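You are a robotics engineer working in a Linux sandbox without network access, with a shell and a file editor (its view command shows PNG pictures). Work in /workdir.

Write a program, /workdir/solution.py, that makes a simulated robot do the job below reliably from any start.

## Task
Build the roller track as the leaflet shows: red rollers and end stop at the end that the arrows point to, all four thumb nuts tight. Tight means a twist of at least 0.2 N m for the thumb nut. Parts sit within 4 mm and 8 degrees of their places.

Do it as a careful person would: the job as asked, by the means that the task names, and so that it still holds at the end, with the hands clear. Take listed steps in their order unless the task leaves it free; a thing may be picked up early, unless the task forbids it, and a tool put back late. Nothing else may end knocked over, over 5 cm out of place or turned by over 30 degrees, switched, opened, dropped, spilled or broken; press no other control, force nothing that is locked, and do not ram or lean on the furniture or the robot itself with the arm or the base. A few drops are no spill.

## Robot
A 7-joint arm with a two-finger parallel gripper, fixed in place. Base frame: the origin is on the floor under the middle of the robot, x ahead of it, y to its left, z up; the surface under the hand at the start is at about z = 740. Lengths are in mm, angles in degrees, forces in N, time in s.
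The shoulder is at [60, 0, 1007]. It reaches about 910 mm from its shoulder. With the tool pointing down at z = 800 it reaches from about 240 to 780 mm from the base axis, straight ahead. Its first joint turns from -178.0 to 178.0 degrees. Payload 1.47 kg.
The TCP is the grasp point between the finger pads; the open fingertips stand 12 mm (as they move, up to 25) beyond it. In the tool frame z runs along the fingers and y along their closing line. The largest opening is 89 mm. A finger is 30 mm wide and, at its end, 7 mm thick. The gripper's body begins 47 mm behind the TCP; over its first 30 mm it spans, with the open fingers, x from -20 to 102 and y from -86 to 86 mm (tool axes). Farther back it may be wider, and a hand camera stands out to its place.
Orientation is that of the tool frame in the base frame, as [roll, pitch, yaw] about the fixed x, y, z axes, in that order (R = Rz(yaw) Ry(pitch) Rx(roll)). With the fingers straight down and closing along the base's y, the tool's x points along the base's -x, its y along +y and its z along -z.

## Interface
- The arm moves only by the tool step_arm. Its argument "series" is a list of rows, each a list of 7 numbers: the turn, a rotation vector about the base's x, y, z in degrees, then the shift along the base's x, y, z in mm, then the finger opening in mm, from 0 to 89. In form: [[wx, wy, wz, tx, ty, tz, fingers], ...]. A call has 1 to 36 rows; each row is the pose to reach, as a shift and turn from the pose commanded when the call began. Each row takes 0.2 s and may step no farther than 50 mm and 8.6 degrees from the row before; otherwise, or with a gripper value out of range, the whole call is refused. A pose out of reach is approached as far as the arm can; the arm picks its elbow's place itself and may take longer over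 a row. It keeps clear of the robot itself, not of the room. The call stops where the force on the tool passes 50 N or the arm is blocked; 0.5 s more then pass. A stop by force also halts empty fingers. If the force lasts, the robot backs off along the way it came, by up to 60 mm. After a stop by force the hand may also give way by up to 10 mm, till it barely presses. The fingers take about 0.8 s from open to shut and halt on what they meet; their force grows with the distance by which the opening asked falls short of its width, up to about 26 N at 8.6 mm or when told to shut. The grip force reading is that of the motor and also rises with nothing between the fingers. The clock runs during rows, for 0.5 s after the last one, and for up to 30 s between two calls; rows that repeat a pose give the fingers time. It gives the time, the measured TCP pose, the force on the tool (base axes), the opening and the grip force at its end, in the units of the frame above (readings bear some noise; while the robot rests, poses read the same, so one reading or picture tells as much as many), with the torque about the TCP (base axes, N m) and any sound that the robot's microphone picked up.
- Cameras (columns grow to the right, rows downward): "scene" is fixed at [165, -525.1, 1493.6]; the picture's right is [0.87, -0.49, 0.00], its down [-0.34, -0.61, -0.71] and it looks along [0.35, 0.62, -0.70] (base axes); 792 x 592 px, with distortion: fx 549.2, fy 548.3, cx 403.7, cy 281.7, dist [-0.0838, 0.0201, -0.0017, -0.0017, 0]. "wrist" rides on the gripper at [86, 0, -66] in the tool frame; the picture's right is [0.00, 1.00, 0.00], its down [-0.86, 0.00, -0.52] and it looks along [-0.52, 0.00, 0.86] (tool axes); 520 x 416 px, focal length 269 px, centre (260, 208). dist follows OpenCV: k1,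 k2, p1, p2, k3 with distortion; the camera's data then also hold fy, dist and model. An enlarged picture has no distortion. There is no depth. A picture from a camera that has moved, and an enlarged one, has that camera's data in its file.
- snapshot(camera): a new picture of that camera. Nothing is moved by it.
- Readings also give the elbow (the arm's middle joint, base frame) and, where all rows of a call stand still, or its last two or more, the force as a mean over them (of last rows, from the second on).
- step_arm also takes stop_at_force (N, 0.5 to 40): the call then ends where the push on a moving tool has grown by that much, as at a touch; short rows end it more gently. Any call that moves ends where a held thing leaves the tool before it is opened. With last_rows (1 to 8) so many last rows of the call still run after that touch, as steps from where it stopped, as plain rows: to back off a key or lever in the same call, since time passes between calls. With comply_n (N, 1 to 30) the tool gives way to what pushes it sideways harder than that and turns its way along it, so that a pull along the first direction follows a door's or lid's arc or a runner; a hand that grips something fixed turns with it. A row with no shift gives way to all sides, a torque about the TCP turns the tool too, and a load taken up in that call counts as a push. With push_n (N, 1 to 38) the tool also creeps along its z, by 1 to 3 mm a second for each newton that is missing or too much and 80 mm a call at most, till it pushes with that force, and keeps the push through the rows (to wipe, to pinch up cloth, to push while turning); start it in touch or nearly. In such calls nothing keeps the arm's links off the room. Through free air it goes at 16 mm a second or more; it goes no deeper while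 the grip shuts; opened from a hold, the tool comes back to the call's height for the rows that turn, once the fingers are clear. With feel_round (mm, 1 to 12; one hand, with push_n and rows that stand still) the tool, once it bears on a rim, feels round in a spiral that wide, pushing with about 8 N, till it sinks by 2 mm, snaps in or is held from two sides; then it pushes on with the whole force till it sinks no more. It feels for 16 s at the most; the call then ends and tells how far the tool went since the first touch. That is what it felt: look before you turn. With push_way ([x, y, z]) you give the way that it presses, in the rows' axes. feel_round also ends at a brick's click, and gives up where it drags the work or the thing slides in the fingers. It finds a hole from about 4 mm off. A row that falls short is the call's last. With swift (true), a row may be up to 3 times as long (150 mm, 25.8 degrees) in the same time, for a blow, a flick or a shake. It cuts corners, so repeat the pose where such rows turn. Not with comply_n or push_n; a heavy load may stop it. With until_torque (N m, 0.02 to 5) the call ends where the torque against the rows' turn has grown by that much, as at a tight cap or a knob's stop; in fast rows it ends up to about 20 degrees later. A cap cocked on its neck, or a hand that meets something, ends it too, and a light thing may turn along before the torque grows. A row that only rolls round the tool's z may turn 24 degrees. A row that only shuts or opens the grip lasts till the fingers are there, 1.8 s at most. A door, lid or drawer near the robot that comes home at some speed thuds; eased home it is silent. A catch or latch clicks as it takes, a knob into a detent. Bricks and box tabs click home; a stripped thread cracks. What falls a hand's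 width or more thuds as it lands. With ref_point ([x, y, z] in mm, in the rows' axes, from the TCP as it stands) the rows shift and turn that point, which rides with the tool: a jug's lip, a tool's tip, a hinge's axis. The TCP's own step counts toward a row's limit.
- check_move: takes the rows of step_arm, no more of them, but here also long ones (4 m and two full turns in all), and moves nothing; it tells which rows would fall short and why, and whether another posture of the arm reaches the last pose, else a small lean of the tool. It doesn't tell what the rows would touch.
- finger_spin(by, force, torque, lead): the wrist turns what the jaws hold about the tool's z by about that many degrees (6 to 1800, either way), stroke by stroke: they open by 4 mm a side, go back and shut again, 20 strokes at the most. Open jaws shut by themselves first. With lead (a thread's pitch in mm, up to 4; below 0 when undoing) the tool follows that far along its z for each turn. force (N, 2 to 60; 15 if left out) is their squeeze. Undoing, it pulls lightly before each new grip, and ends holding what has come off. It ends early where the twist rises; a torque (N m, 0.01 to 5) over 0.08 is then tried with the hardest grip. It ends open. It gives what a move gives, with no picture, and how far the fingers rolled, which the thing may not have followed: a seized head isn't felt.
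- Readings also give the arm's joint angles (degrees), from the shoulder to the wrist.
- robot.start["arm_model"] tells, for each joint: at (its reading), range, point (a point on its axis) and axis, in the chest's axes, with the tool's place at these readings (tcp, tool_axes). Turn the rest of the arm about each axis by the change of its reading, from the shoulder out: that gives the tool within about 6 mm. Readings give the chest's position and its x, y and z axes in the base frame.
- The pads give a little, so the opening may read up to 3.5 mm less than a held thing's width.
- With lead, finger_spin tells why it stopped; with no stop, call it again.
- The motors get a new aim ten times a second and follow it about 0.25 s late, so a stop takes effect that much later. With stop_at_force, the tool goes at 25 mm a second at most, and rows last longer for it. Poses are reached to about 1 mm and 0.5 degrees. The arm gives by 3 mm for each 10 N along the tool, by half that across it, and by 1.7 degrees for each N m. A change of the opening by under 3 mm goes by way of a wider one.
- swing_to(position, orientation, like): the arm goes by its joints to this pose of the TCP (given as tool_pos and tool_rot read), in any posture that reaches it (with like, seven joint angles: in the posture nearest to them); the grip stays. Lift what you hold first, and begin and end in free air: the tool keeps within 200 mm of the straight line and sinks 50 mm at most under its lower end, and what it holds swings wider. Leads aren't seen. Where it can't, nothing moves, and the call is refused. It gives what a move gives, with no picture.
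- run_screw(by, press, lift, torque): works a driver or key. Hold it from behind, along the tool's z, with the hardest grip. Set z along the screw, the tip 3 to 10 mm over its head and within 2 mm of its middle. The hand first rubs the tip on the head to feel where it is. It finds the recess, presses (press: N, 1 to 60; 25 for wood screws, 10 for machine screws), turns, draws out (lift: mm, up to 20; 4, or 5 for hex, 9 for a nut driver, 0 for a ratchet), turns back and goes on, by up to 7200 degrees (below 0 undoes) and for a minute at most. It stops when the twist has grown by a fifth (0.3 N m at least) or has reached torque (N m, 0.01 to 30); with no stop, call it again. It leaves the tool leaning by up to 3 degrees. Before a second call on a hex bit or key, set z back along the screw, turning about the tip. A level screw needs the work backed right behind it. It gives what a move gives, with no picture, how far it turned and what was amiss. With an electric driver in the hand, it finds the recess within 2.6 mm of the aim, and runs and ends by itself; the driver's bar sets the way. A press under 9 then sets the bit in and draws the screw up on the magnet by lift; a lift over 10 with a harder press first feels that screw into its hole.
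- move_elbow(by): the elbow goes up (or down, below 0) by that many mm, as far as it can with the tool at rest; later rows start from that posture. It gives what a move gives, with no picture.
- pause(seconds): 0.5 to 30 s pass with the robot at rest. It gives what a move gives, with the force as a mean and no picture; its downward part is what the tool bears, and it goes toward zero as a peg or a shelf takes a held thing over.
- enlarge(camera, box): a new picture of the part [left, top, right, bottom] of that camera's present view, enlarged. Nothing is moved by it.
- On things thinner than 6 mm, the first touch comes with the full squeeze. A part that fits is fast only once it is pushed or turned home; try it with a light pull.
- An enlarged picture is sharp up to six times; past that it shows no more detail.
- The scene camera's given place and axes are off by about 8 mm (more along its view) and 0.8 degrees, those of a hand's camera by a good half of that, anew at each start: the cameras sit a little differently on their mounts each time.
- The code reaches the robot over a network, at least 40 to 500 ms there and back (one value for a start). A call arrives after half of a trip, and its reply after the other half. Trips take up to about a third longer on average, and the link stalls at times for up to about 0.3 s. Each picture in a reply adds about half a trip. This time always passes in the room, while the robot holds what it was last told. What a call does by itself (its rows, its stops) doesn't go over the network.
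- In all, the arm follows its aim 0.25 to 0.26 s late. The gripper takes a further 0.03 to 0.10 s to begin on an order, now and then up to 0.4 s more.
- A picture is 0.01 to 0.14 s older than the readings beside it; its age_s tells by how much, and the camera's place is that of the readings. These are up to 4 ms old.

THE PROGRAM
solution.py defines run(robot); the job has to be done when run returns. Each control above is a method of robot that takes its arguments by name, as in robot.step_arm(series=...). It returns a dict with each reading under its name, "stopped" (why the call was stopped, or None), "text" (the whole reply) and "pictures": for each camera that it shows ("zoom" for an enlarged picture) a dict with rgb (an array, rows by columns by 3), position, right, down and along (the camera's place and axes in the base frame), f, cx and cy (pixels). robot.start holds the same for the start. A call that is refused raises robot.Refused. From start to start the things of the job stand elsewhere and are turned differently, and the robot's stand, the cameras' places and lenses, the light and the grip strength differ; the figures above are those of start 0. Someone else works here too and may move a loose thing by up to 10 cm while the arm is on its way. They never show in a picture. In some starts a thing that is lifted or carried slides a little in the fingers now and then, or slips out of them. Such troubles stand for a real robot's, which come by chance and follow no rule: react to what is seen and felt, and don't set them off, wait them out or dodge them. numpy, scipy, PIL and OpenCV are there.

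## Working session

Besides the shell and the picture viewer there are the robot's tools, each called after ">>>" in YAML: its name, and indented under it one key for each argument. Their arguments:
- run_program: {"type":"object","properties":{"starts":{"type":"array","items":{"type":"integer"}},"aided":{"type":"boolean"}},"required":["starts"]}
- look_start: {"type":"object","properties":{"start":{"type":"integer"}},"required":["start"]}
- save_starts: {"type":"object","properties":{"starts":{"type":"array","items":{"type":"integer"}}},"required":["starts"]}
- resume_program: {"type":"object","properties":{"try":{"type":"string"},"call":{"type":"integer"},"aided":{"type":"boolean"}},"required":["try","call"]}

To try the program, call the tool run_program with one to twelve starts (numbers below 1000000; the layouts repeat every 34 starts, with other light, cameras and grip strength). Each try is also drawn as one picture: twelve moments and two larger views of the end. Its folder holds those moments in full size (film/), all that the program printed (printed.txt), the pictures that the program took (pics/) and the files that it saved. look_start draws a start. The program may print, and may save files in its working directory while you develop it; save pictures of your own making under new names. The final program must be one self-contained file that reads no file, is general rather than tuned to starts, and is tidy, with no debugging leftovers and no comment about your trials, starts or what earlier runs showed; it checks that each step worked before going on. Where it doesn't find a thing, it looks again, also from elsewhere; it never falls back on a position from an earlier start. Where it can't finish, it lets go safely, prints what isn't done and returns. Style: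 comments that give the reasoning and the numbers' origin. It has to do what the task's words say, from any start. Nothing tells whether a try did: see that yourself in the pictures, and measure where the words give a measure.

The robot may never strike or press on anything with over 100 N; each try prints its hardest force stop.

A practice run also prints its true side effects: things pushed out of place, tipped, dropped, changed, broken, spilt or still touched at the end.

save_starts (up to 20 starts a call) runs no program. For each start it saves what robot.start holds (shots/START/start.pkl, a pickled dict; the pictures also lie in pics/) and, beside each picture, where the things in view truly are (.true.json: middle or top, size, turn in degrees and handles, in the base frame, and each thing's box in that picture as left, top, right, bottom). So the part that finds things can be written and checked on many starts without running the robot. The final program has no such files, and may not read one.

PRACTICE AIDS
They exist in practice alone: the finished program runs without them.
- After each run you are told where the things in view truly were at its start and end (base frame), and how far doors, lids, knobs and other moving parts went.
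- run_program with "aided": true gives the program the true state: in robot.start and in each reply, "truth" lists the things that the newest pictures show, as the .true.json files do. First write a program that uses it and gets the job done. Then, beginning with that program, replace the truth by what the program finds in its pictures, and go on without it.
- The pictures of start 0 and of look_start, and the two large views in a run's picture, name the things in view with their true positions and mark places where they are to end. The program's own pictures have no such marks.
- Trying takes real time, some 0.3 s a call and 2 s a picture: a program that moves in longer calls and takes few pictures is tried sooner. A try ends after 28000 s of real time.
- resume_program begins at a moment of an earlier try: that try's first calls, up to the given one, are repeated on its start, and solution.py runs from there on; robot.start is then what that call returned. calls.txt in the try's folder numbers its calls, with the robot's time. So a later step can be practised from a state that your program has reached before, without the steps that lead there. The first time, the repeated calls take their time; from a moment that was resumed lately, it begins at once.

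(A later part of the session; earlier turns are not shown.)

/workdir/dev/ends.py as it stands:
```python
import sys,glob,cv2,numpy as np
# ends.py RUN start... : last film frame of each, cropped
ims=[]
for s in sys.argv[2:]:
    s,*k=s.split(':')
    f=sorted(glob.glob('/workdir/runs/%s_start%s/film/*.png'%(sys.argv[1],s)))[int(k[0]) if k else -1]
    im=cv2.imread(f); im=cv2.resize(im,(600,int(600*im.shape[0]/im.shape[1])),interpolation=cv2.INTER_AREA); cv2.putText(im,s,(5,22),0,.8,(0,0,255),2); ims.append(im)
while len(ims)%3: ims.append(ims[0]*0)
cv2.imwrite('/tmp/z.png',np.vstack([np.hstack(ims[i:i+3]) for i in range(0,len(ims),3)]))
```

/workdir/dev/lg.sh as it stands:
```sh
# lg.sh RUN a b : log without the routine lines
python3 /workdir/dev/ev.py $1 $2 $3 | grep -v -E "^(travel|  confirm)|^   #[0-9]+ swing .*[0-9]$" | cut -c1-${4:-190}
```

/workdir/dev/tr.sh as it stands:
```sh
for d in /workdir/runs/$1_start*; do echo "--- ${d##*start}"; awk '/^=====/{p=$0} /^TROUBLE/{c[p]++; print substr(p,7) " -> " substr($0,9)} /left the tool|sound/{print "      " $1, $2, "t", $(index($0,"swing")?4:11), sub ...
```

>>> run_program:
  starts: [136,137,138,139,140,141,142,143,144,145,146,147]

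```text
start 136: the program ran to its end; ended at 960 s after 475 calls; force stops 0; side effects: none; picture: runs/025_start136/film.png
truly, at the start (base frame, mm): track base middle [612.0, 96.0, 772.0], turned -87.0 degrees; notched rail middle [565.0, 324.0, 755.0], turned 2.0 degrees; guide bar middle [589.0, 420.0, 753.0], turned -1.0 degrees; notched rail middle [550.0, 369.0, 755.0], turned 0.0 degrees; guide bar middle [551.0, 488.0, 753.0], turned -1.0 degrees; plain roller middle [424.0, -263.0, 759.0], turned 15.0 degrees; plain roller middle [465.0, -252.0, 759.0], turned 15.0 degrees; plain roller middle [546.0, -231.0, 759.0], turned 15.0 degrees; plain roller middle [587.0, -220.0, 759.0], turned 15.0 degrees; plain roller middle [668.0, -199.0, 759.0], turned 15.0 degrees; plain roller middle [708.0, -188.0, 759.0], turned 15.0 degrees; brake roller middle [505.0, -242.0, 759.0], turned 15.0 degrees; brake roller middle [627.0, -210.0, 759.0], turned 15.0 degrees; end stop middle [385.0, -31.0, 750.0], turned -176.0 degrees; sensor bridge middle [458.0, -55.0, 765.0], turned 29.0 degrees; tray sensor middle [497.0, 264.0, 755.0], turned -83.0 degrees
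truly, at the end (base frame, mm): track base middle [612.0, 96.0, 772.0], turned -88.0 degrees; notched rail middle [659.0, 99.0, 765.0], turned -88.0 degrees; guide bar middle [658.0, 99.0, 793.0], turned -88.0 degrees; notched rail middle [565.0, 95.0, 765.0], turned -88.0 degrees; guide bar middle [565.0, 95.0, 793.0], turned -88.0 degrees; plain roller middle [607.0, 216.0, 771.0], turned 92.0 degrees; plain roller middle [608.0, 182.0, 771.0], turned -88.0 degrees; plain roller middle [610.0, 148.0, 771.0], turned 92.0 degrees; plain roller middle [610.0, 115.0, 771.0], turned 92.0 degrees; plain roller middle [612.0, 80.0, 771.0], turned 92.0 degrees; plain roller middle [614.0, 46.0, 771.0], turned 93.0 degrees; brake roller middle [617.0, -22.0, 771.0], turned 93.0 degrees; brake roller middle [615.0, 12.0, 771.0], turned 93.0 degrees; end stop middle [618.0, -51.0, 806.0], turned 93.0 degrees; sensor bridge middle [605.0, 245.0, 821.0], turned 92.0 degrees; tray sensor middle [605.0, 245.0, 850.0], turned -95.0 degrees
The roller track is built.

start 137: the program ran to its end; ended at 1107 s after 579 calls; force stops 0; side effects: none; picture: runs/025_start137/film.png
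truly, at the start (base frame, mm): track base middle [708.0, -7.0, 772.0], turned -97.0 degrees; notched rail middle [669.0, 208.0, 755.0], turned -4.0 degrees; guide bar middle [615.0, 316.0, 753.0], turned 1.0 degrees; notched rail middle [637.0, 263.0, 755.0], turned -2.0 degrees; guide bar middle [638.0, 372.0, 753.0], turned 3.0 degrees; plain roller middle [499.0, -313.0, 759.0], turned 6.0 degrees; plain roller middle [541.0, -309.0, 759.0], turned 6.0 degrees; plain roller middle [625.0, -301.0, 759.0], turned 6.0 degrees; plain roller middle [667.0, -297.0, 759.0], turned 6.0 degrees; plain roller middle [750.0, -289.0, 759.0], turned 6.0 degrees; plain roller middle [792.0, -284.0, 759.0], turned 6.0 degrees; brake roller middle [583.0, -305.0, 759.0], turned 6.0 degrees; brake roller middle [708.0, -293.0, 759.0], turned 6.0 degrees; end stop middle [514.0, -140.0, 750.0], turned -165.0 degrees; sensor bridge middle [578.0, -99.0, 765.0], turned 0.0 degrees; tray sensor middle [491.0, 28.0, 755.0], turned -138.0 degrees
truly, at the end (base frame, mm): track base middle [707.0, -6.0, 772.0], turned -97.0 degrees; notched rail middle [659.0, 0.0, 765.0], turned -97.0 degrees; guide bar middle [753.0, -12.0, 793.0], turned -97.0 degrees; notched rail middle [753.0, -11.0, 765.0], turned -97.0 degrees; guide bar middle [660.0, -1.0, 793.0], turned -97.0 degrees; plain roller middle [720.0, 113.0, 771.0], turned -97.0 degrees; plain roller middle [716.0, 79.0, 771.0], turned 83.0 degrees; plain roller middle [712.0, 45.0, 771.0], turned 83.0 degrees; plain roller middle [708.0, 12.0, 771.0], turned 83.0 degrees; plain roller middle [704.0, -22.0, 771.0], turned 83.0 degrees; plain roller middle [700.0, -56.0, 771.0], turned 83.0 degrees; brake roller middle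 [691.0, -124.0, 771.0], turned 83.0 degrees; brake roller middle [696.0, -90.0, 771.0], turned 83.0 degrees; end stop middle [688.0, -153.0, 806.0], turned 83.0 degrees; sensor bridge middle [724.0, 140.0, 821.0], turned 83.0 degrees; tray sensor middle [724.0, 141.0, 850.0], turned -130.0 degrees
The roller track is built.

start 138: the program ran to its end; ended at 809 s after 474 calls; force stops 0; side effects: none; picture: runs/025_start138/film.png
truly, at the start (base frame, mm): track base middle [676.0, 18.0, 772.0], turned -89.0 degrees; notched rail middle [582.0, 235.0, 755.0], turned -2.0 degrees; guide bar middle [600.0, 368.0, 753.0], turned 0.0 degrees; notched rail middle [662.0, 306.0, 755.0], turned 8.0 degrees; guide bar middle [647.0, 427.0, 753.0], turned 4.0 degrees; plain roller middle [459.0, -227.0, 759.0], turned -11.0 degrees; plain roller middle [500.0, -235.0, 759.0], turned -11.0 degrees; plain roller middle [582.0, -252.0, 759.0], turned -11.0 degrees; plain roller middle [623.0, -260.0, 759.0], turned -11.0 degrees; plain roller middle [706.0, -276.0, 759.0], turned -11.0 degrees; plain roller middle [747.0, -285.0, 759.0], turned -11.0 degrees; brake roller middle [541.0, -243.0, 759.0], turned -11.0 degrees; brake roller middle [664.0, -268.0, 759.0], turned -11.0 degrees; end stop middle [435.0, -39.0, 750.0], turned -10.0 degrees; sensor bridge middle [533.0, -77.0, 765.0], turned 28.0 degrees; tray sensor middle [493.0, 8.0, 755.0], turned -89.0 degrees
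truly, at the end (base frame, mm): track base middle [675.0, 18.0, 772.0], turned -89.0 degrees; notched rail middle [723.0, 18.0, 765.0], turned -89.0 degrees; guide bar middle [722.0, 18.0, 793.0], turned -89.0 degrees; notched rail middle [628.0, 17.0, 765.0], turned -89.0 degrees; guide bar middle [629.0, 18.0, 793.0], turned -89.0 degrees; plain roller middle [673.0, 137.0, 771.0], turned -89.0 degrees; plain roller middle [673.0, 103.0, 771.0], turned 91.0 degrees; plain roller middle [675.0, 69.0, 771.0], turned 91.0 degrees; plain roller middle [675.0, 35.0, 771.0], turned 91.0 degrees; plain roller middle [676.0, 0.0, 771.0], turned 91.0 degrees; plain roller middle [676.0, -33.0, 771.0], turned 91.0 degrees; brake roller middle [677.0, -102.0, 771.0], turned 91.0 degrees; brake roller middle [676.0, -68.0, 771.0], turned 91.0 degrees; end stop middle [677.0, -130.0, 806.0], turned 91.0 degrees; sensor bridge middle [673.0, 167.0, 821.0], turned 90.0 degrees; tray sensor middle [673.0, 167.0, 850.0], turned -74.0 degrees
The roller track is built.

start 139: the program ran to its end; ended at 900 s after 531 calls; force stops 0; side effects: none; picture: runs/025_start139/film.png
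truly, at the start (base frame, mm): track base middle [649.0, 136.0, 772.0], turned 100.0 degrees; notched rail middle [397.0, 323.0, 755.0], turned -90.0 degrees; guide bar middle [588.0, 423.0, 753.0], turned -4.0 degrees; notched rail middle [624.0, 359.0, 755.0], turned -4.0 degrees; guide bar middle [640.0, 506.0, 753.0], turned -1.0 degrees; plain roller middle [463.0, -203.0, 759.0], turned 9.0 degrees; plain roller middle [504.0, -197.0, 759.0], turned 9.0 degrees; plain roller middle [587.0, -183.0, 759.0], turned 9.0 degrees; plain roller middle [629.0, -177.0, 759.0], turned 9.0 degrees; plain roller middle [711.0, -163.0, 759.0], turned 9.0 degrees; plain roller middle [753.0, -156.0, 759.0], turned 9.0 degrees; brake roller middle [546.0, -190.0, 759.0], turned 9.0 degrees; brake roller middle [670.0, -170.0, 759.0], turned 9.0 degrees; end stop middle [433.0, 17.0, 750.0], turned 175.0 degrees; sensor bridge middle [482.0, 16.0, 765.0], turned -1.0 degrees; tray sensor middle [489.0, 115.0, 755.0], turned -147.0 degrees
truly, at the end (base frame, mm): track base middle [649.0, 136.0, 772.0], turned 100.0 degrees; notched rail middle [696.0, 144.0, 765.0], turned -80.0 degrees; guide bar middle [694.0, 143.0, 793.0], turned -80.0 degrees; notched rail middle [603.0, 128.0, 765.0], turned -80.0 degrees; guide bar middle [603.0, 127.0, 793.0], turned -80.0 degrees; plain roller middle [669.0, 18.0, 771.0], turned -81.0 degrees; plain roller middle [664.0, 51.0, 771.0], turned 99.0 degrees; plain roller middle [657.0, 85.0, 771.0], turned 99.0 degrees; plain roller middle [651.0, 118.0, 771.0], turned 100.0 degrees; plain roller middle [647.0, 152.0, 771.0], turned 100.0 degrees; plain roller middle [641.0, 186.0, 771.0], turned 99.0 degrees; brake roller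 middle [629.0, 253.0, 771.0], turned 100.0 degrees; brake roller middle [635.0, 220.0, 771.0], turned 100.0 degrees; end stop middle [624.0, 282.0, 806.0], turned -80.0 degrees; sensor bridge middle [674.0, -11.0, 821.0], turned -80.0 degrees; tray sensor middle [674.0, -11.0, 850.0], turned -167.0 degrees
The roller track is built.

start 140: the program ran to its end; ended at 969 s after 594 calls; force stops 0; side effects: none; picture: runs/025_start140/film.png
truly, at the start (base frame, mm): track base middle [674.0, -41.0, 772.0], turned -87.0 degrees; notched rail middle [591.0, 177.0, 755.0], turned 0.0 degrees; guide bar middle [603.0, 260.0, 753.0], turned -3.0 degrees; notched rail middle [681.0, 214.0, 755.0], turned 0.0 degrees; guide bar middle [606.0, 332.0, 753.0], turned -2.0 degrees; plain roller middle [448.0, -396.0, 759.0], turned 15.0 degrees; plain roller middle [488.0, -385.0, 759.0], turned 15.0 degrees; plain roller middle [569.0, -363.0, 759.0], turned 15.0 degrees; plain roller middle [610.0, -352.0, 759.0], turned 15.0 degrees; plain roller middle [691.0, -330.0, 759.0], turned 15.0 degrees; plain roller middle [732.0, -319.0, 759.0], turned 15.0 degrees; brake roller middle [529.0, -374.0, 759.0], turned 15.0 degrees; brake roller middle [650.0, -341.0, 759.0], turned 15.0 degrees; end stop middle [427.0, -94.0, 750.0], turned -8.0 degrees; sensor bridge middle [515.0, -186.0, 765.0], turned 22.0 degrees; tray sensor middle [533.0, 135.0, 755.0], turned 23.0 degrees
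truly, at the end (base frame, mm): track base middle [674.0, -41.0, 772.0], turned -87.0 degrees; notched rail middle [721.0, -39.0, 765.0], turned -86.0 degrees; guide bar middle [720.0, -39.0, 794.0], turned -87.0 degrees; notched rail middle [627.0, -44.0, 765.0], turned -86.0 degrees; guide bar middle [543.0, 220.0, 753.0], turned -150.0 degrees; plain roller middle [666.0, 77.0, 771.0], turned 93.0 degrees; plain roller middle [669.0, 44.0, 771.0], turned 93.0 degrees; plain roller middle [670.0, 10.0, 771.0], turned 93.0 degrees; plain roller middle [671.0, -24.0, 771.0], turned 93.0 degrees; plain roller middle [675.0, -58.0, 771.0], turned 93.0 degrees; plain roller middle [676.0, -93.0, 771.0], turned 93.0 degrees; brake roller middle [681.0, -161.0, 771.0], turned 93.0 degrees; brake roller middle [679.0, -126.0, 771.0], turned 93.0 degrees; end stop middle [427.0, -94.0, 750.0], turned -8.0 degrees; sensor bridge middle [515.0, -186.0, 765.0], turned 22.0 degrees; tray sensor middle [533.0, 135.0, 755.0], turned 23.0 degrees
Not finished: a part does not come upright. Not mounted: 1 guide bar, 1 end stop, 1 sensor bridge, 1 tray sensor, 4 thumb nut

start 141: the program ran to its end; ended at 925 s after 476 calls; force stops 0; side effects: none; picture: runs/025_start141/film.png
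truly, at the start (base frame, mm): track base middle [611.0, -66.0, 772.0], turned -88.0 degrees; notched rail middle [550.0, 170.0, 755.0], turned 0.0 degrees; guide bar middle [550.0, 268.0, 753.0], turned 0.0 degrees; notched rail middle [608.0, 220.0, 755.0], turned -5.0 degrees; guide bar middle [561.0, 341.0, 753.0], turned -169.0 degrees; plain roller middle [433.0, -408.0, 759.0], turned 9.0 degrees; plain roller middle [474.0, -402.0, 759.0], turned 9.0 degrees; plain roller middle [557.0, -389.0, 759.0], turned 9.0 degrees; plain roller middle [599.0, -383.0, 759.0], turned 9.0 degrees; plain roller middle [682.0, -370.0, 759.0], turned 9.0 degrees; plain roller middle [723.0, -363.0, 759.0], turned 9.0 degrees; brake roller middle [516.0, -395.0, 759.0], turned 9.0 degrees; brake roller middle [640.0, -376.0, 759.0], turned 9.0 degrees; end stop middle [392.0, -210.0, 750.0], turned 36.0 degrees; sensor bridge middle [493.0, -95.0, 765.0], turned -2.0 degrees; tray sensor middle [424.0, -75.0, 755.0], turned -114.0 degrees
truly, at the end (base frame, mm): track base middle [611.0, -66.0, 772.0], turned -88.0 degrees; notched rail middle [658.0, -64.0, 765.0], turned -88.0 degrees; guide bar middle [657.0, -64.0, 793.0], turned -88.0 degrees; notched rail middle [564.0, -67.0, 765.0], turned -88.0 degrees; guide bar middle [563.0, -68.0, 793.0], turned 92.0 degrees; plain roller middle [607.0, 54.0, 771.0], turned -88.0 degrees; plain roller middle [609.0, 20.0, 771.0], turned 92.0 degrees; plain roller middle [609.0, -14.0, 771.0], turned 92.0 degrees; plain roller middle [610.0, -48.0, 771.0], turned 92.0 degrees; plain roller middle [612.0, -83.0, 771.0], turned 92.0 degrees; plain roller middle [613.0, -116.0, 771.0], turned 92.0 degrees; brake roller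 middle [615.0, -185.0, 771.0], turned 92.0 degrees; brake roller middle [614.0, -151.0, 771.0], turned 92.0 degrees; end stop middle [615.0, -214.0, 806.0], turned 92.0 degrees; sensor bridge middle [606.0, 83.0, 821.0], turned -88.0 degrees; tray sensor middle [606.0, 82.0, 850.0], turned -97.0 degrees
The roller track is built.

start 142: the program ran to its end; ended at 984 s after 563 calls; force stops 0; side effects: none; picture: runs/025_start142/film.png
truly, at the start (base frame, mm): track base middle [602.0, -65.0, 772.0], turned -95.0 degrees; notched rail middle [536.0, 158.0, 755.0], turned -3.0 degrees; guide bar middle [506.0, 362.0, 753.0], turned 1.0 degrees; notched rail middle [576.0, 223.0, 755.0], turned -3.0 degrees; guide bar middle [629.0, 292.0, 753.0], turned -176.0 degrees; plain roller middle [443.0, -367.0, 759.0], turned 7.0 degrees; plain roller middle [485.0, -362.0, 759.0], turned 7.0 degrees; plain roller middle [569.0, -352.0, 759.0], turned 7.0 degrees; plain roller middle [610.0, -347.0, 759.0], turned 7.0 degrees; plain roller middle [694.0, -337.0, 759.0], turned 7.0 degrees; plain roller middle [735.0, -333.0, 759.0], turned 7.0 degrees; brake roller middle [527.0, -357.0, 759.0], turned 7.0 degrees; brake roller middle [652.0, -342.0, 759.0], turned 7.0 degrees; end stop middle [446.0, -198.0, 750.0], turned -42.0 degrees; sensor bridge middle [470.0, -64.0, 765.0], turned 3.0 degrees; tray sensor middle [378.0, -24.0, 755.0], turned 47.0 degrees
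truly, at the end (base frame, mm): track base middle [602.0, -65.0, 772.0], turned -95.0 degrees; notched rail middle [649.0, -69.0, 765.0], turned -95.0 degrees; guide bar middle [648.0, -70.0, 793.0], turned -95.0 degrees; notched rail middle [555.0, -61.0, 765.0], turned -95.0 degrees; guide bar middle [554.0, -60.0, 793.0], turned -95.0 degrees; plain roller middle [612.0, 54.0, 771.0], turned -95.0 degrees; plain roller middle [609.0, 20.0, 771.0], turned 85.0 degrees; plain roller middle [605.0, -13.0, 771.0], turned 85.0 degrees; plain roller middle [602.0, -47.0, 771.0], turned 85.0 degrees; plain roller middle [600.0, -81.0, 771.0], turned 85.0 degrees; plain roller middle [598.0, -116.0, 771.0], turned 85.0 degrees; brake roller middle [591.0, -184.0, 771.0], turned 85.0 degrees; brake roller middle [594.0, -150.0, 771.0], turned 85.0 degrees; end stop middle [588.0, -213.0, 806.0], turned -95.0 degrees; sensor bridge middle [613.0, 83.0, 821.0], turned -96.0 degrees; tray sensor middle [613.0, 82.0, 850.0], turned 57.0 degrees
The roller track is built.

start 143: the program ran to its end; ended at 623 s after 267 calls; force stops 0; side effects: none; picture: runs/025_start143/film.png
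truly, at the start (base frame, mm): track base middle [573.0, -24.0, 772.0], turned -92.0 degrees; notched rail middle [513.0, 216.0, 755.0], turned 0.0 degrees; guide bar middle [597.0, 318.0, 753.0], turned -2.0 degrees; notched rail middle [534.0, 260.0, 755.0], turned 0.0 degrees; guide bar middle [625.0, 369.0, 753.0], turned -4.0 degrees; plain roller middle [428.0, -333.0, 759.0], turned 8.0 degrees; plain roller middle [469.0, -327.0, 759.0], turned 8.0 degrees; plain roller middle [553.0, -315.0, 759.0], turned 8.0 degrees; plain roller middle [594.0, -309.0, 759.0], turned 8.0 degrees; plain roller middle [677.0, -297.0, 759.0], turned 8.0 degrees; plain roller middle [719.0, -291.0, 759.0], turned 8.0 degrees; brake roller middle [511.0, -321.0, 759.0], turned 8.0 degrees; brake roller middle [636.0, -303.0, 759.0], turned 8.0 degrees; end stop middle [443.0, -12.0, 750.0], turned 10.0 degrees; sensor bridge middle [452.0, -147.0, 765.0], turned 7.0 degrees; tray sensor middle [380.0, -119.0, 755.0], turned 70.0 degrees
truly, at the end (base frame, mm): track base middle [573.0, -24.0, 772.0], turned -92.0 degrees; notched rail middle [621.0, -26.0, 765.0], turned -92.0 degrees; guide bar middle [597.0, 329.0, 753.0], turned 2.0 degrees; notched rail middle [531.0, 276.0, 749.0], turned 0.0 degrees; guide bar middle [625.0, 369.0, 753.0], turned -4.0 degrees; plain roller middle [428.0, -333.0, 759.0], turned 8.0 degrees; plain roller middle [469.0, -327.0, 759.0], turned 8.0 degrees; plain roller middle [553.0, -315.0, 759.0], turned 8.0 degrees; plain roller middle [594.0, -309.0, 759.0], turned 8.0 degrees; plain roller middle [677.0, -297.0, 759.0], turned 8.0 degrees; plain roller middle [719.0, -291.0, 759.0], turned 8.0 degrees; brake roller middle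 [511.0, -321.0, 759.0], turned 8.0 degrees; brake roller middle [636.0, -303.0, 759.0], turned 8.0 degrees; end stop middle [443.0, -12.0, 750.0], turned 10.0 degrees; sensor bridge middle [452.0, -147.0, 765.0], turned 7.0 degrees; tray sensor middle [380.0, -119.0, 755.0], turned 70.0 degrees
Not finished: the fingers met something. Not mounted: 1 notched rail, 2 guide bar, 2 red roller, 6 plain roller, 1 end stop, 1 sensor bridge, 1 tray sensor, 4 thumb nut

start 144: the program ran to its end; ended at 1121 s after 511 calls; force stops 0; side effects: none; picture: runs/025_start144/film.png
truly, at the start (base frame, mm): track base middle [610.0, 106.0, 772.0], turned -83.0 degrees; notched rail middle [550.0, 320.0, 755.0], turned 0.0 degrees; guide bar middle [553.0, 420.0, 753.0], turned -1.0 degrees; notched rail middle [587.0, 366.0, 755.0], turned -5.0 degrees; guide bar middle [632.0, 472.0, 753.0], turned 4.0 degrees; plain roller middle [441.0, -196.0, 759.0], turned -14.0 degrees; plain roller middle [482.0, -206.0, 759.0], turned -14.0 degrees; plain roller middle [563.0, -226.0, 759.0], turned -14.0 degrees; plain roller middle [604.0, -236.0, 759.0], turned -14.0 degrees; plain roller middle [686.0, -257.0, 759.0], turned -14.0 degrees; plain roller middle [726.0, -267.0, 759.0], turned -14.0 degrees; brake roller middle [523.0, -216.0, 759.0], turned -14.0 degrees; brake roller middle [645.0, -247.0, 759.0], turned -14.0 degrees; end stop middle [360.0, 88.0, 750.0], turned 167.0 degrees; sensor bridge middle [460.0, -38.0, 765.0], turned -10.0 degrees; tray sensor middle [381.0, -79.0, 755.0], turned -90.0 degrees
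truly, at the end (base frame, mm): track base middle [609.0, 106.0, 772.0], turned -84.0 degrees; notched rail middle [655.0, 112.0, 765.0], turned -84.0 degrees; guide bar middle [655.0, 111.0, 793.0], turned -84.0 degrees; notched rail middle [562.0, 102.0, 765.0], turned -84.0 degrees; guide bar middle [562.0, 102.0, 793.0], turned -84.0 degrees; plain roller middle [595.0, 225.0, 771.0], turned -84.0 degrees; plain roller middle [598.0, 191.0, 771.0], turned 96.0 degrees; plain roller middle [602.0, 158.0, 771.0], turned 96.0 degrees; plain roller middle [606.0, 124.0, 771.0], turned 96.0 degrees; plain roller middle [610.0, 90.0, 771.0], turned 96.0 degrees; plain roller middle [614.0, 56.0, 771.0], turned 96.0 degrees; brake roller middle [621.0, -12.0, 771.0], turned 96.0 degrees; brake roller middle [617.0, 22.0, 771.0], turned 96.0 degrees; end stop middle [624.0, -41.0, 806.0], turned 96.0 degrees; sensor bridge middle [591.0, 253.0, 821.0], turned 95.0 degrees; tray sensor middle [590.0, 253.0, 850.0], turned -54.0 degrees
The roller track is built.

start 145: the program ran to its end; ended at 988 s after 601 calls; force stops 0; side effects: none; picture: runs/025_start145/film.png
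truly, at the start (base frame, mm): track base middle [522.0, -113.0, 772.0], turned -91.0 degrees; notched rail middle [500.0, 120.0, 755.0], turned 0.0 degrees; guide bar middle [472.0, 229.0, 753.0], turned 0.0 degrees; notched rail middle [520.0, 172.0, 755.0], turned -5.0 degrees; guide bar middle [492.0, 288.0, 753.0], turned 171.0 degrees; plain roller middle [386.0, -453.0, 759.0], turned 11.0 degrees; plain roller middle [427.0, -445.0, 759.0], turned 11.0 degrees; plain roller middle [510.0, -428.0, 759.0], turned 11.0 degrees; plain roller middle [551.0, -420.0, 759.0], turned 11.0 degrees; plain roller middle [633.0, -404.0, 759.0], turned 11.0 degrees; plain roller middle [675.0, -396.0, 759.0], turned 11.0 degrees; brake roller middle [469.0, -436.0, 759.0], turned 11.0 degrees; brake roller middle [592.0, -412.0, 759.0], turned 11.0 degrees; end stop middle [330.0, -205.0, 750.0], turned -6.0 degrees; sensor bridge middle [390.0, -245.0, 765.0], turned 6.0 degrees; tray sensor middle [650.0, -184.0, 755.0], turned -176.0 degrees
truly, at the end (base frame, mm): track base middle [521.0, -112.0, 772.0], turned -91.0 degrees; notched rail middle [568.0, -112.0, 765.0], turned -92.0 degrees; guide bar middle [567.0, -113.0, 793.0], turned -91.0 degrees; notched rail middle [473.0, -110.0, 765.0], turned -92.0 degrees; guide bar middle [473.0, -110.0, 793.0], turned 89.0 degrees; plain roller middle [524.0, 8.0, 771.0], turned -91.0 degrees; plain roller middle [522.0, -26.0, 771.0], turned 89.0 degrees; plain roller middle [521.0, -60.0, 771.0], turned 89.0 degrees; plain roller middle [521.0, -94.0, 771.0], turned 89.0 degrees; plain roller middle [520.0, -128.0, 771.0], turned 89.0 degrees; plain roller middle [519.0, -162.0, 771.0], turned 89.0 degrees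; brake roller middle [516.0, -230.0, 771.0], turned -92.0 degrees; brake roller middle [518.0, -196.0, 771.0], turned 89.0 degrees; end stop middle [516.0, -260.0, 806.0], turned 89.0 degrees; sensor bridge middle [523.0, 37.0, 821.0], turned -92.0 degrees; tray sensor middle [523.0, 37.0, 850.0], turned -149.0 degrees
The roller track is built.

start 146: the program ran to its end; ended at 911 s after 522 calls; force stops 0; side effects: none; picture: runs/025_start146/film.png
truly, at the start (base frame, mm): track base middle [650.0, -50.0, 772.0], turned -90.0 degrees; notched rail middle [600.0, 170.0, 755.0], turned 0.0 degrees; guide bar middle [657.0, 260.0, 753.0], turned -3.0 degrees; notched rail middle [597.0, 215.0, 755.0], turned -1.0 degrees; guide bar middle [581.0, 321.0, 753.0], turned -7.0 degrees; plain roller middle [454.0, -308.0, 759.0], turned 1.0 degrees; plain roller middle [496.0, -307.0, 759.0], turned 1.0 degrees; plain roller middle [580.0, -306.0, 759.0], turned 1.0 degrees; plain roller middle [622.0, -305.0, 759.0], turned 1.0 degrees; plain roller middle [706.0, -304.0, 759.0], turned 1.0 degrees; plain roller middle [748.0, -303.0, 759.0], turned 1.0 degrees; brake roller middle [538.0, -307.0, 759.0], turned 1.0 degrees; brake roller middle [664.0, -305.0, 759.0], turned 1.0 degrees; end stop middle [419.0, -152.0, 750.0], turned -1.0 degrees; sensor bridge middle [516.0, -149.0, 765.0], turned -32.0 degrees; tray sensor middle [763.0, -16.0, 755.0], turned 58.0 degrees
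truly, at the end (base frame, mm): track base middle [649.0, -50.0, 772.0], turned -90.0 degrees; notched rail middle [697.0, -50.0, 765.0], turned -90.0 degrees; guide bar middle [602.0, -51.0, 793.0], turned -90.0 degrees; notched rail middle [603.0, -51.0, 765.0], turned -90.0 degrees; guide bar middle [696.0, -51.0, 793.0], turned -90.0 degrees; plain roller middle [647.0, 69.0, 771.0], turned -90.0 degrees; plain roller middle [650.0, 35.0, 771.0], turned 90.0 degrees; plain roller middle [648.0, 1.0, 771.0], turned 90.0 degrees; plain roller middle [649.0, -34.0, 771.0], turned 90.0 degrees; plain roller middle [649.0, -68.0, 771.0], turned 90.0 degrees; plain roller middle [650.0, -102.0, 771.0], turned 91.0 degrees; brake roller middle [650.0, -170.0, 771.0], turned 90.0 degrees; brake roller middle [650.0, -136.0, 771.0], turned 90.0 degrees; end stop middle [648.0, -199.0, 806.0], turned 90.0 degrees; sensor bridge middle [649.0, 97.0, 821.0], turned -89.0 degrees; tray sensor middle [650.0, 97.0, 850.0], turned 73.0 degrees
The roller track is built.

start 147: the program ran to its end; ended at 1260 s after 636 calls; force stops 0; side effects: none; picture: runs/025_start147/film.png
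truly, at the start (base frame, mm): track base middle [714.0, -42.0, 772.0], turned -94.0 degrees; notched rail middle [646.0, 170.0, 755.0], turned 3.0 degrees; guide bar middle [684.0, 272.0, 753.0], turned -174.0 degrees; notched rail middle [663.0, 214.0, 755.0], turned 0.0 degrees; guide bar middle [633.0, 362.0, 753.0], turned 2.0 degrees; plain roller middle [514.0, -375.0, 759.0], turned 0.0 degrees; plain roller middle [556.0, -375.0, 759.0], turned 0.0 degrees; plain roller middle [640.0, -374.0, 759.0], turned 0.0 degrees; plain roller middle [682.0, -374.0, 759.0], turned 0.0 degrees; plain roller middle [766.0, -373.0, 759.0], turned 0.0 degrees; plain roller middle [808.0, -373.0, 759.0], turned 0.0 degrees; brake roller middle [598.0, -374.0, 759.0], turned 0.0 degrees; brake roller middle [724.0, -374.0, 759.0], turned 0.0 degrees; end stop middle [486.0, -184.0, 750.0], turned 2.0 degrees; sensor bridge middle [550.0, -161.0, 765.0], turned 167.0 degrees; tray sensor middle [560.0, 21.0, 755.0], turned 91.0 degrees
truly, at the end (base frame, mm): track base middle [714.0, -42.0, 772.0], turned -94.0 degrees; notched rail middle [761.0, -46.0, 765.0], turned -94.0 degrees; guide bar middle [666.0, -39.0, 793.0], turned 86.0 degrees; notched rail middle [667.0, -40.0, 765.0], turned -94.0 degrees; guide bar middle [760.0, -46.0, 793.0], turned -94.0 degrees; plain roller middle [723.0, 76.0, 771.0], turned 86.0 degrees; plain roller middle [719.0, 42.0, 771.0], turned 86.0 degrees; plain roller middle [718.0, 9.0, 771.0], turned 86.0 degrees; plain roller middle [715.0, -26.0, 771.0], turned 86.0 degrees; plain roller middle [713.0, -60.0, 771.0], turned 86.0 degrees; plain roller middle [711.0, -94.0, 771.0], turned 86.0 degrees; brake roller middle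 [706.0, -162.0, 771.0], turned 86.0 degrees; brake roller middle [708.0, -127.0, 771.0], turned 86.0 degrees; end stop middle [486.0, -184.0, 750.0], turned 2.0 degrees; sensor bridge middle [611.0, -176.0, 760.0], turned 176.0 degrees; tray sensor middle [560.0, 21.0, 755.0], turned 91.0 degrees
Not finished: the sensor bridge is not where it was. Not mounted: 1 end stop, 1 sensor bridge, 1 tray sensor
```

```bash
cd /workdir; bash dev/tr.sh 025 14
```

```text
--- 136
--- 137
13 thumb nut 281 tilt 0.00 [ -69.76 -190.91   -0.57] -> the thumb nut is not where it was 283
15 thumb nut 401 tilt 0.00 [  10.35 -137.76   -0.38] -> the thumb nut is not where it was 403
16 sensor bridge 477 tilt 0.00 [ 106.81 -116.87   -0.09] -> the sensor bridge is not where it was 481
--- 138
--- 139
--- 140
      #29 step_ t 68.50  g 0.00 22.00 stopped in row 3: the held thing left the tool; the commanded pose is now th
0 notched rail 21 tilt 0.00 [-222.14  -69.98    0.18] -> stopped on the way up 29
      #281 step_ t 430.30  g 0.00 21.40 stopped in row 3: the held thing left the tool; the commanded pose is now th
11 guide bar 273 tilt 0.00 [-377.07  -46.35   -0.07] -> stopped on the way up 281
      #509 swing t 823.50  g 0.00 20.60 stopped: the held thing left the tool; the commanded pose is now the measure
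11 guide bar 501 tilt 178.39 [-270.87 -112.11   15.82] -> stopped on the way 509
--- 141
--- 142
12 thumb nut 254 tilt 0.00 [ -90.45 -222.54   -0.07] -> the thumb nut is not where it was 258
18 end stop 504 tilt 0.00 [ 147.93 -145.74    0.65] -> the end stop is not where it was 507
--- 143
      #48 swing t 99.00  g 0.00 22.60 stopped: the held thing left the tool; the commanded pose is now the measure
1 notched rail 38 tilt 0.00 [-282.5   -47.95   -0.84] -> stopped on the way 48
1 notched rail 90 tilt 90.25 [-285.78  -49.93    8.25] -> the fingers met something 94
1 notched rail 124 tilt 90.61 [-285.53  -50.46    8.19] -> the fingers met something 128
1 notched rail 158 tilt 91.45 [-285.04  -50.77    8.33] -> the fingers met something 162
1 notched rail 192 tilt 90.46 [-284.8   -50.71    8.18] -> the fingers met something 196
1 notched rail 226 tilt 90.33 [-284.43  -50.68    8.2 ] -> the fingers met something 230
1 notched rail 260 tilt 90.44 [-284.13  -50.31    8.02] -> the fingers met something 264
--- 144
15 thumb nut 373 tilt 0.00 [-179.73 -108.87   -0.59] -> the thumb nut is not where it was 377
--- 145
2 plain roller 56 tilt 0.00 [ -32.87 -241.8    18.99] -> the plain roller is not where it was 59
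4 red roller 136 tilt 0.00 [321.62 -45.86  18.56] -> the track is not where it was 147
--- 146
16 sensor bridge 429 tilt 0.00 [  97.86 -133.8    -0.63] -> the sensor bridge is not where it was 431
--- 147
      #434 swing t 860.10  g 0.00 20.00 stopped: the held thing left the tool; the commanded pose is now the measure
16 sensor bridge 425 tilt 0.00 [ 128.69 -154.93    0.15] -> stopped on the way 434
16 sensor bridge 465 tilt 76.61 [ 138.09 -116.41   14.61] -> the sensor bridge is not where it was 468
16 sensor bridge 498 tilt 76.75 [ 138.   -116.51   14.5 ] -> the sensor bridge is not where it was 501
16 sensor bridge 531 tilt 76.41 [ 138.13 -116.66   14.52] -> the sensor bridge is not where it was 534
16 sensor bridge 564 tilt 76.66 [ 138.07 -116.51   14.44] -> the sensor bridge is not where it was 567
16 sensor bridge 597 tilt 76.67 [ 138.08 -116.59   14.96] -> the sensor bridge is not where it was 600
16 sensor bridge 630 tilt 76.75 [ 138.12 -116.57   14.73] -> the sensor bridge is not where it was 633
```

```bash
cd /workdir; python3 dev/ends.py 025 136 137 140 143 146 147; cat dev/ev.py dev/moves.py | head -60
```

```text
import sys,re
run,a,b=sys.argv[1],int(sys.argv[2]),int(sys.argv[3])
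n=0
for l in open('/workdir/runs/%s/dev.log'%run):
    m=re.match(r'   #(\d+)',l)
    if m: n=int(m.group(1))
    if a<=n<=b and ('cand' not in l or '-c' in sys.argv): print(l.rstrip().replace('; the commanded pose is now the measured one','').replace(', ',' ')[:230])
import sys; sys.path.insert(0,'/workdir/dev')
from core import *
# grasp force dips and in-hand slides over a batch
import glob,re
for run in sorted(glob.glob('/workdir/runs/%s_start*'%sys.argv[1])):
    n=0; part=''
    for l in open(run+'/dev.log'):
        m=re.match(r'   #(\d+)',l)
        if m:
            n=int(m.group(1))
            g=re.search(r' g (\S+) (\S+)',l); w,f=float(g.group(1)),float(g.group(2))
            if ', 0.0] t' in l and w>5 and f<17: print(run[14:],n,part,'weak grip',w,f)
        if l.startswith('====='): part=l[6:].strip()
        if l.startswith('measure'):
            v=re.findall(r'\[([^\]]*)\]',l); s=np.array(v[0].split(),float); t=np.array(v[1].split(),float)
            if np.abs(s).max()>2.5 or np.abs(t).max()>2.5: print(run[14:],n,part,l.strip()[:170])
        if l.startswith('check'):
            v=re.findall(r'\[([^\]]*)\]',l); s=np.array(v[0].split(),float); t=np.array(v[1].split(),float)
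            if np.abs(s).max()>3.5 or np.abs(t).max()>3: print(run[14:],n,part,l.strip()[:170])
```

View /tmp/z.png

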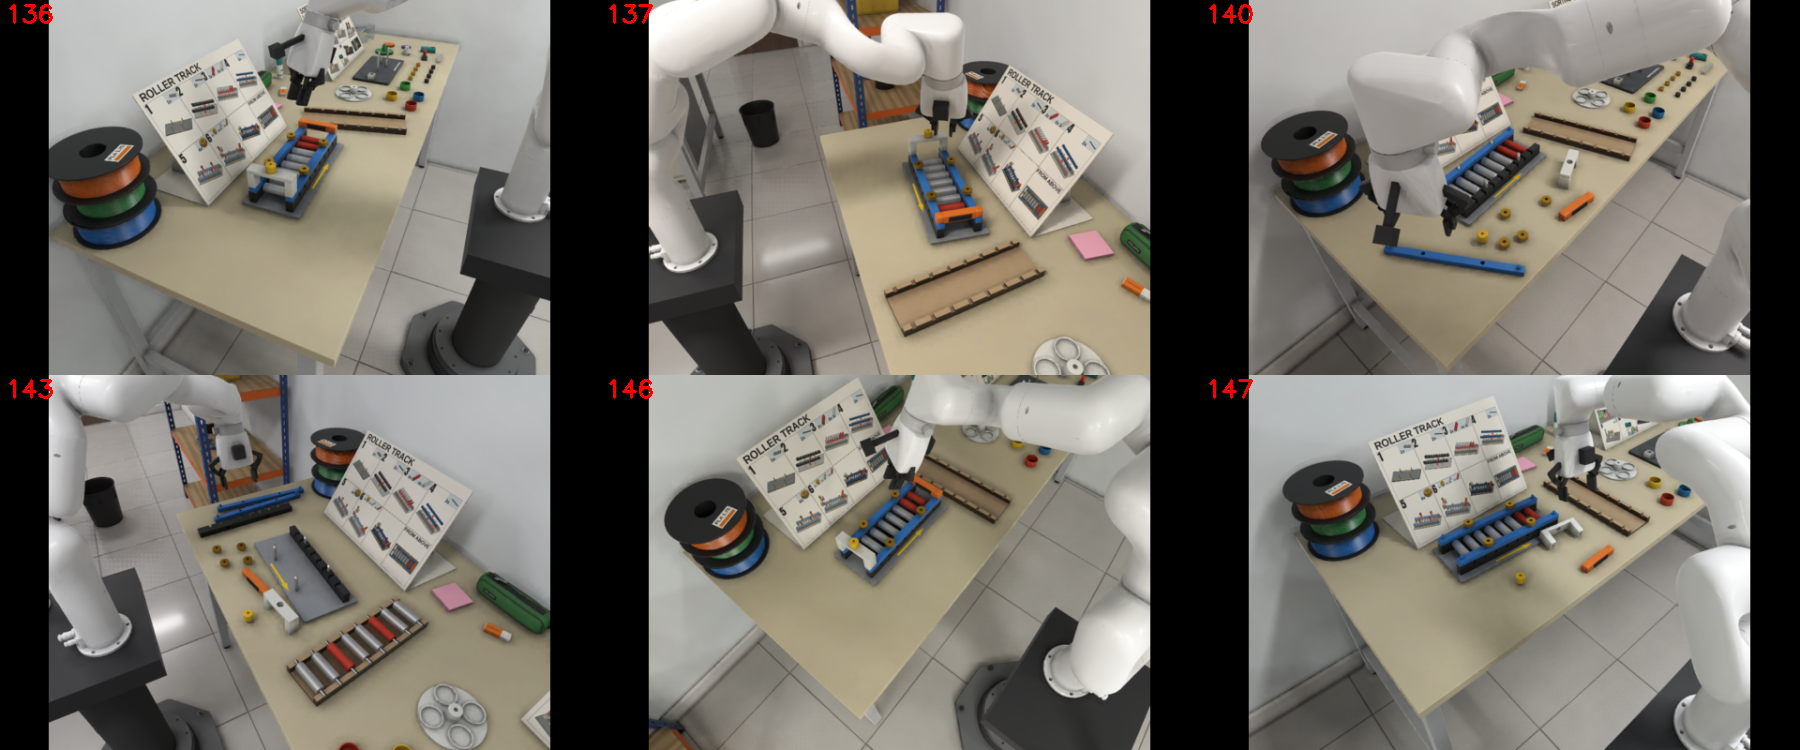

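```bash
cd /workdir; bash dev/lg.sh 025_start147 434 470 | grep -v -E "snaps|enlar" | head -40; echo; bash dev/lg.sh 025_start143 84 96 | head -20; echo; grep -E "^(examine|pinch|set down|=====  *11|===== 11)" runs/025_start140/dev.log | cut -c1-200 | head -50; python3 dev/pics.py 025_start147:468 025_start143:93 025_start140:305; cat dev/pics.py
```

```text
   #434 swing  t 860.10 [554.8 -150.0 884.3] [-180.0 -0.2 74.5] F [0.7 2.9 -0.1] g 0.00 20.00 stopped: the held thing left the tool
TROUBLE stopped on the way 434
   #435 step_ [0.0 0.0 0.0 0.0 0.0 0.0 8.0] t 861.30 [553.7 -154.1 884.1] [180.0 0.0 74.3] F [-0.2 -0.3 0.3] g 7.90 0.10
   #436 step_ [0.0 -0.0 0.0 0.0 0.0 0.0 8.0] t 862.20 [553.7 -154.1 884.0] [180.0 0.0 74.3] F [-0.2 -0.4 0.2] g 7.90 0.10
   #437 step_ [0.0 0.0 0.0 0.0 0.0 0.0 89.0] t 863.70 [553.7 -154.1 884.0] [180.0 0.0 74.3] F [0.7 -0.3 0.4] g 89.00 0.00
   #438 step_ [0.0 -0.0 0.0 0.0 0.0 0.0 89.0] t 864.60 [553.7 -154.0 884.1] [180.0 0.0 74.3] F [0.2 -0.2 -0.3] g 89.00 0.00
track [(0.78 [714.0 -42.0])]
leads sensor bridge [[607.0 -224.0] [602.0 -222.0] [607.0 -128.0] [606.0 -128.0] [847.0 34.0] [849.0 -67.0]]
examine sensor bridge [ 607.36 -223.54  765.  ] 4 2240 0.81 0.60 [ 587.65 -172.28  754.25] 76.61 [nan nan nan nan]
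inspect 0.68 [nan nan nan nan]
===== 16 sensor bridge 465 tilt 76.61 [ 138.09 -116.41   14.61]
pinch -1.01 18 28 roll 0 -> [0] lean 16.64 [ 47.  -32.8  29.7]
   #467 step_ [0.0 0.0 -0.0 0.0 0.0 -16.2 28.0] t 926.90 [611.2 -223.0 821.2] [-178.9 16.6 -7.5] F [0.3 0.0 0.0] g 27.50 0.10
check sensor bridge 0.76 0.00 0.50 moved [ 0.12 -0.06 -0.05] [-0.   -0.02  0.  ] err [nan nan nan nan]
TROUBLE the sensor bridge is not where it was 468
   #469 step_ [0.0 0.0 0.0 0.0 0.0 0.0 35.0] t 928.50 [611.2 -223.1 821.4] [-178.9 16.6 -7.5] F [0.0 0.7 -0.4] g 34.80 0.20
   #470 step_ [0.0 0.0 -0.0 0.0 0.0 57.3 35.0] t 930.00 [611.1 -223.9 878.9] [-179.0 16.5 -7.5] F [0.4 1.2 0.0] g 34.80 0.10

inspect 0.61 [nan nan nan nan]
seated notched rail 0.68 1.00 [0.39 0.57 0.22] [ 0.   -0.25 -0.24] err [nan nan nan nan]
===== 1 notched rail 90 tilt 90.25 [-285.78  -49.93    8.25]
pinch -0.73 24 27 roll 24 -> [0] lean 0.25 [ 0.   20.08 36.  ]
pinch -0.73 24 27 roll -24 -> [0] lean 0.25 [  0.   -20.08  36.  ]
pinch -0.64 24 27 roll -3 -> [0] lean 50.25 [  0.   -21.36  43.23]
pinch -0.64 24 27 roll -3 -> [0] lean 50.25 [  0.   -24.42  40.66]
pinch -0.73 24 27 roll 24 -> [0] lean 0.25 [ 0.   20.08 36.  ]
pinch -0.73 24 27 roll -24 -> [0] lean 0.25 [  0.   -20.08  36.  ]
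pinch -0.64 24 27 roll -3 -> [0] lean 50.25 [  0.   -21.36  43.23]
pinch -0.64 24 27 roll -3 -> [0] lean 50.25 [  0.   -24.42  40.66]
pinch -0.73 24 27 roll 24 -> [0] lean 0.25 [ 0.   20.08 36.  ]
pinch -0.73 24 27 roll -24 -> [0] lean 0.25 [  0.   -20.08  36.  ]
pinch -0.67 24 27 roll 15 -> [0] lean 10.25 [ 0.   22.52 40.16]
   #92 step_ [-0.0 -0.0 -0.0 0.0 0.0 -34.1 27.0] t 210.50 [533.1 308.7 800.8] [-179.9 10.1 89.4] F [0.6 -0.1 0.2] g 27.00 0.00
check notched rail 0.74 0.98 0.90 moved [ 1.58 -0.08 -0.37] [-0.   -0.23  0.  ] err [nan nan nan nan]
   #94 step_ [-0.0 0.0 -0.2 -1.5 -5.7 -29.6 27.0] t 213.20 [532.0 304.9 779.0] [-179.9 10.2 89.4] F [-1.3 -0.6 1.0] g 27.00 0.00 stopped in row 7: the force
TROUBLE the fingers met something 94
   #95 step_ [0.0 0.0 0.0 0.0 0.0 0.0 35.0] t 214.50 [531.9 304.5 778.5] [-179.9 10.1 89.4] F [0.6 -0.3 -2.1] g 35.20 0.10
   #96 step_ [-0.0 0.0 -0.0 0.0 0.0 97.8 35.0] t 216.60 [531.7 304.4 876.9] [-179.9 10.1 89.4] F [-0.3 -0.4 -0.1] g 34.50 0.10

examine notched rail [596.3 177.7 765. ] 4 4966 0.81 0.90 [592.25 177.72 740.04] 0.20 [nan nan nan nan]
===== 11 guide bar 273 tilt 0.00 [-377.07  -46.35   -0.07]
examine guide bar [603.3  320.04 765.  ] 4 4348 0.89 1.00 [606.82 332.05 755.38] 176.66 [nan nan nan nan]
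===== 11 guide bar 312 tilt 176.66 [-377.4   -44.53   15.63]
pinch 9.48 18 28 roll -141 -> [-90] lean 3.34 [ -0.     0.   -15.13]
set down -3.68 18.20
examine guide bar [550.   210.   762.62] 4 4339 0.88 0.99 [544.73 218.63 755.77] 178.51 [nan nan nan nan]
===== 11 guide bar 339 tilt 178.51 [-267.92 -113.32   16.01]
pinch 9.40 18 28 roll -141 -> [-90] lean 1.49 [ -0.     0.   -15.13]
set down -4.08 18.10
examine guide bar [550.   210.   762.62] 4 4361 0.88 0.99 [545.82 221.82 755.93] 178.42 [nan nan nan nan]
===== 11 guide bar 366 tilt 178.42 [-271.03 -112.04   16.18]
pinch 9.41 18 28 roll -141 -> [-90] lean 1.58 [ -0.     0.   -15.13]
set down -3.48 18.40
examine guide bar [550.   210.   762.62] 4 4261 0.88 0.99 [546.83 218.31 755.42] 178.66 [nan nan nan nan]
===== 11 guide bar 393 tilt 178.66 [-267.47 -111.25   15.67]
pinch 9.40 18 28 roll -141 -> [-90] lean 1.34 [ -0.     0.   -15.13]
set down -2.68 18.10
examine guide bar [550.   210.   762.62] 4 4327 0.88 0.99 [546.14 216.8  756.17] 178.56 [nan nan nan nan]
===== 11 guide bar 420 tilt 178.56 [-266.01 -112.03   16.42]
pinch 9.40 18 28 roll -141 -> [-90] lean 1.44 [ -0.     0.   -15.13]
set down -3.68 17.80
examine guide bar [550.   210.   762.62] 4 4252 0.88 0.99 [546.05 219.42 755.3 ] 178.47 [nan nan nan nan]
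===== 11 guide bar 447 tilt 178.47 [-268.62 -111.96   15.54]
pinch 9.41 18 28 roll -141 -> [-90] lean 1.53 [ -0.     0.   -15.13]
set down -4.98 18.10
examine guide bar [550.   210.   762.62] 4 4263 0.88 0.99 [545.35 218.54 755.45] 178.57 [nan nan nan nan]
===== 11 guide bar 474 tilt 178.57 [-267.79 -112.72   15.7 ]
pinch 9.40 18 28 roll -141 -> [-90] lean 1.43 [ -0.     0.   -15.13]
set down -3.78 17.90
examine guide bar [550.   210.   762.62] 4 4314 0.88 0.99 [545.77 221.65 755.57] 178.39 [nan nan nan nan]
===== 11 guide bar 501 tilt 178.39 [-270.87 -112.11   15.82]
pinch 9.41 18 28 roll -141 -> [-90] lean 1.61 [ -0.     0.   -15.13]
examine guide bar [507.29 198.41 765.  ] 4 4073 0.87 0.99 [508.98 193.22 755.58] 179.64 [nan nan nan nan]
===== 11 guide bar 539 tilt 179.64 [-244.6  -150.43   15.97]
pinch 9.36 18 28 roll -141 -> [-90] lean 0.36 [ -0.     0.   -15.13]
set down -3.28 17.90
examine guide bar [550.   210.   762.62] 4 4288 0.88 0.99 [545.78 219.23 755.52] 178.66 [nan nan nan nan]
===== 11 guide bar 566 tilt 178.66 [-268.36 -112.15   15.91]
pinch 9.40 18 28 roll -141 -> [-90] lean 1.34 [ -0.     0.   -15.13]
set down -3.68 18.10
examine guide bar [550.   210.   762.62] 4 4289 0.88 0.99 [544.16 219.67 755.31] 178.42 [nan nan nan nan]
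import sys; sys.path.insert(0,'/workdir/dev')
from core import *
# usage: pics.py out run:n run:n ...
ims=[]; cache={}
for a in sys.argv[1:]:
    run,n=a.split(':')
    if run not in cache: cache={run:calls('/workdir/runs/'+run)}
    c=cache[run]; n=int(n)
    while not c[n][2].get('pictures'): n+=1
    p=list(c[n][2]['pictures'].values())[-1]
    im=cv2.resize(np.array(p['rgb']),(520,416)); cv2.putText(im,'%s:%d'%(run,n),(5,18),0,.55,(255,0,0),2); ims.append(im)
w=min(3,len(ims))
while len(ims)%w: ims.append(np.zeros_like(ims[0]))
cv2.imwrite('/tmp/z.png',np.vstack([np.hstack(ims[i:i+w]) for i in range(0,len(ims),w)])[...,::-1])
```

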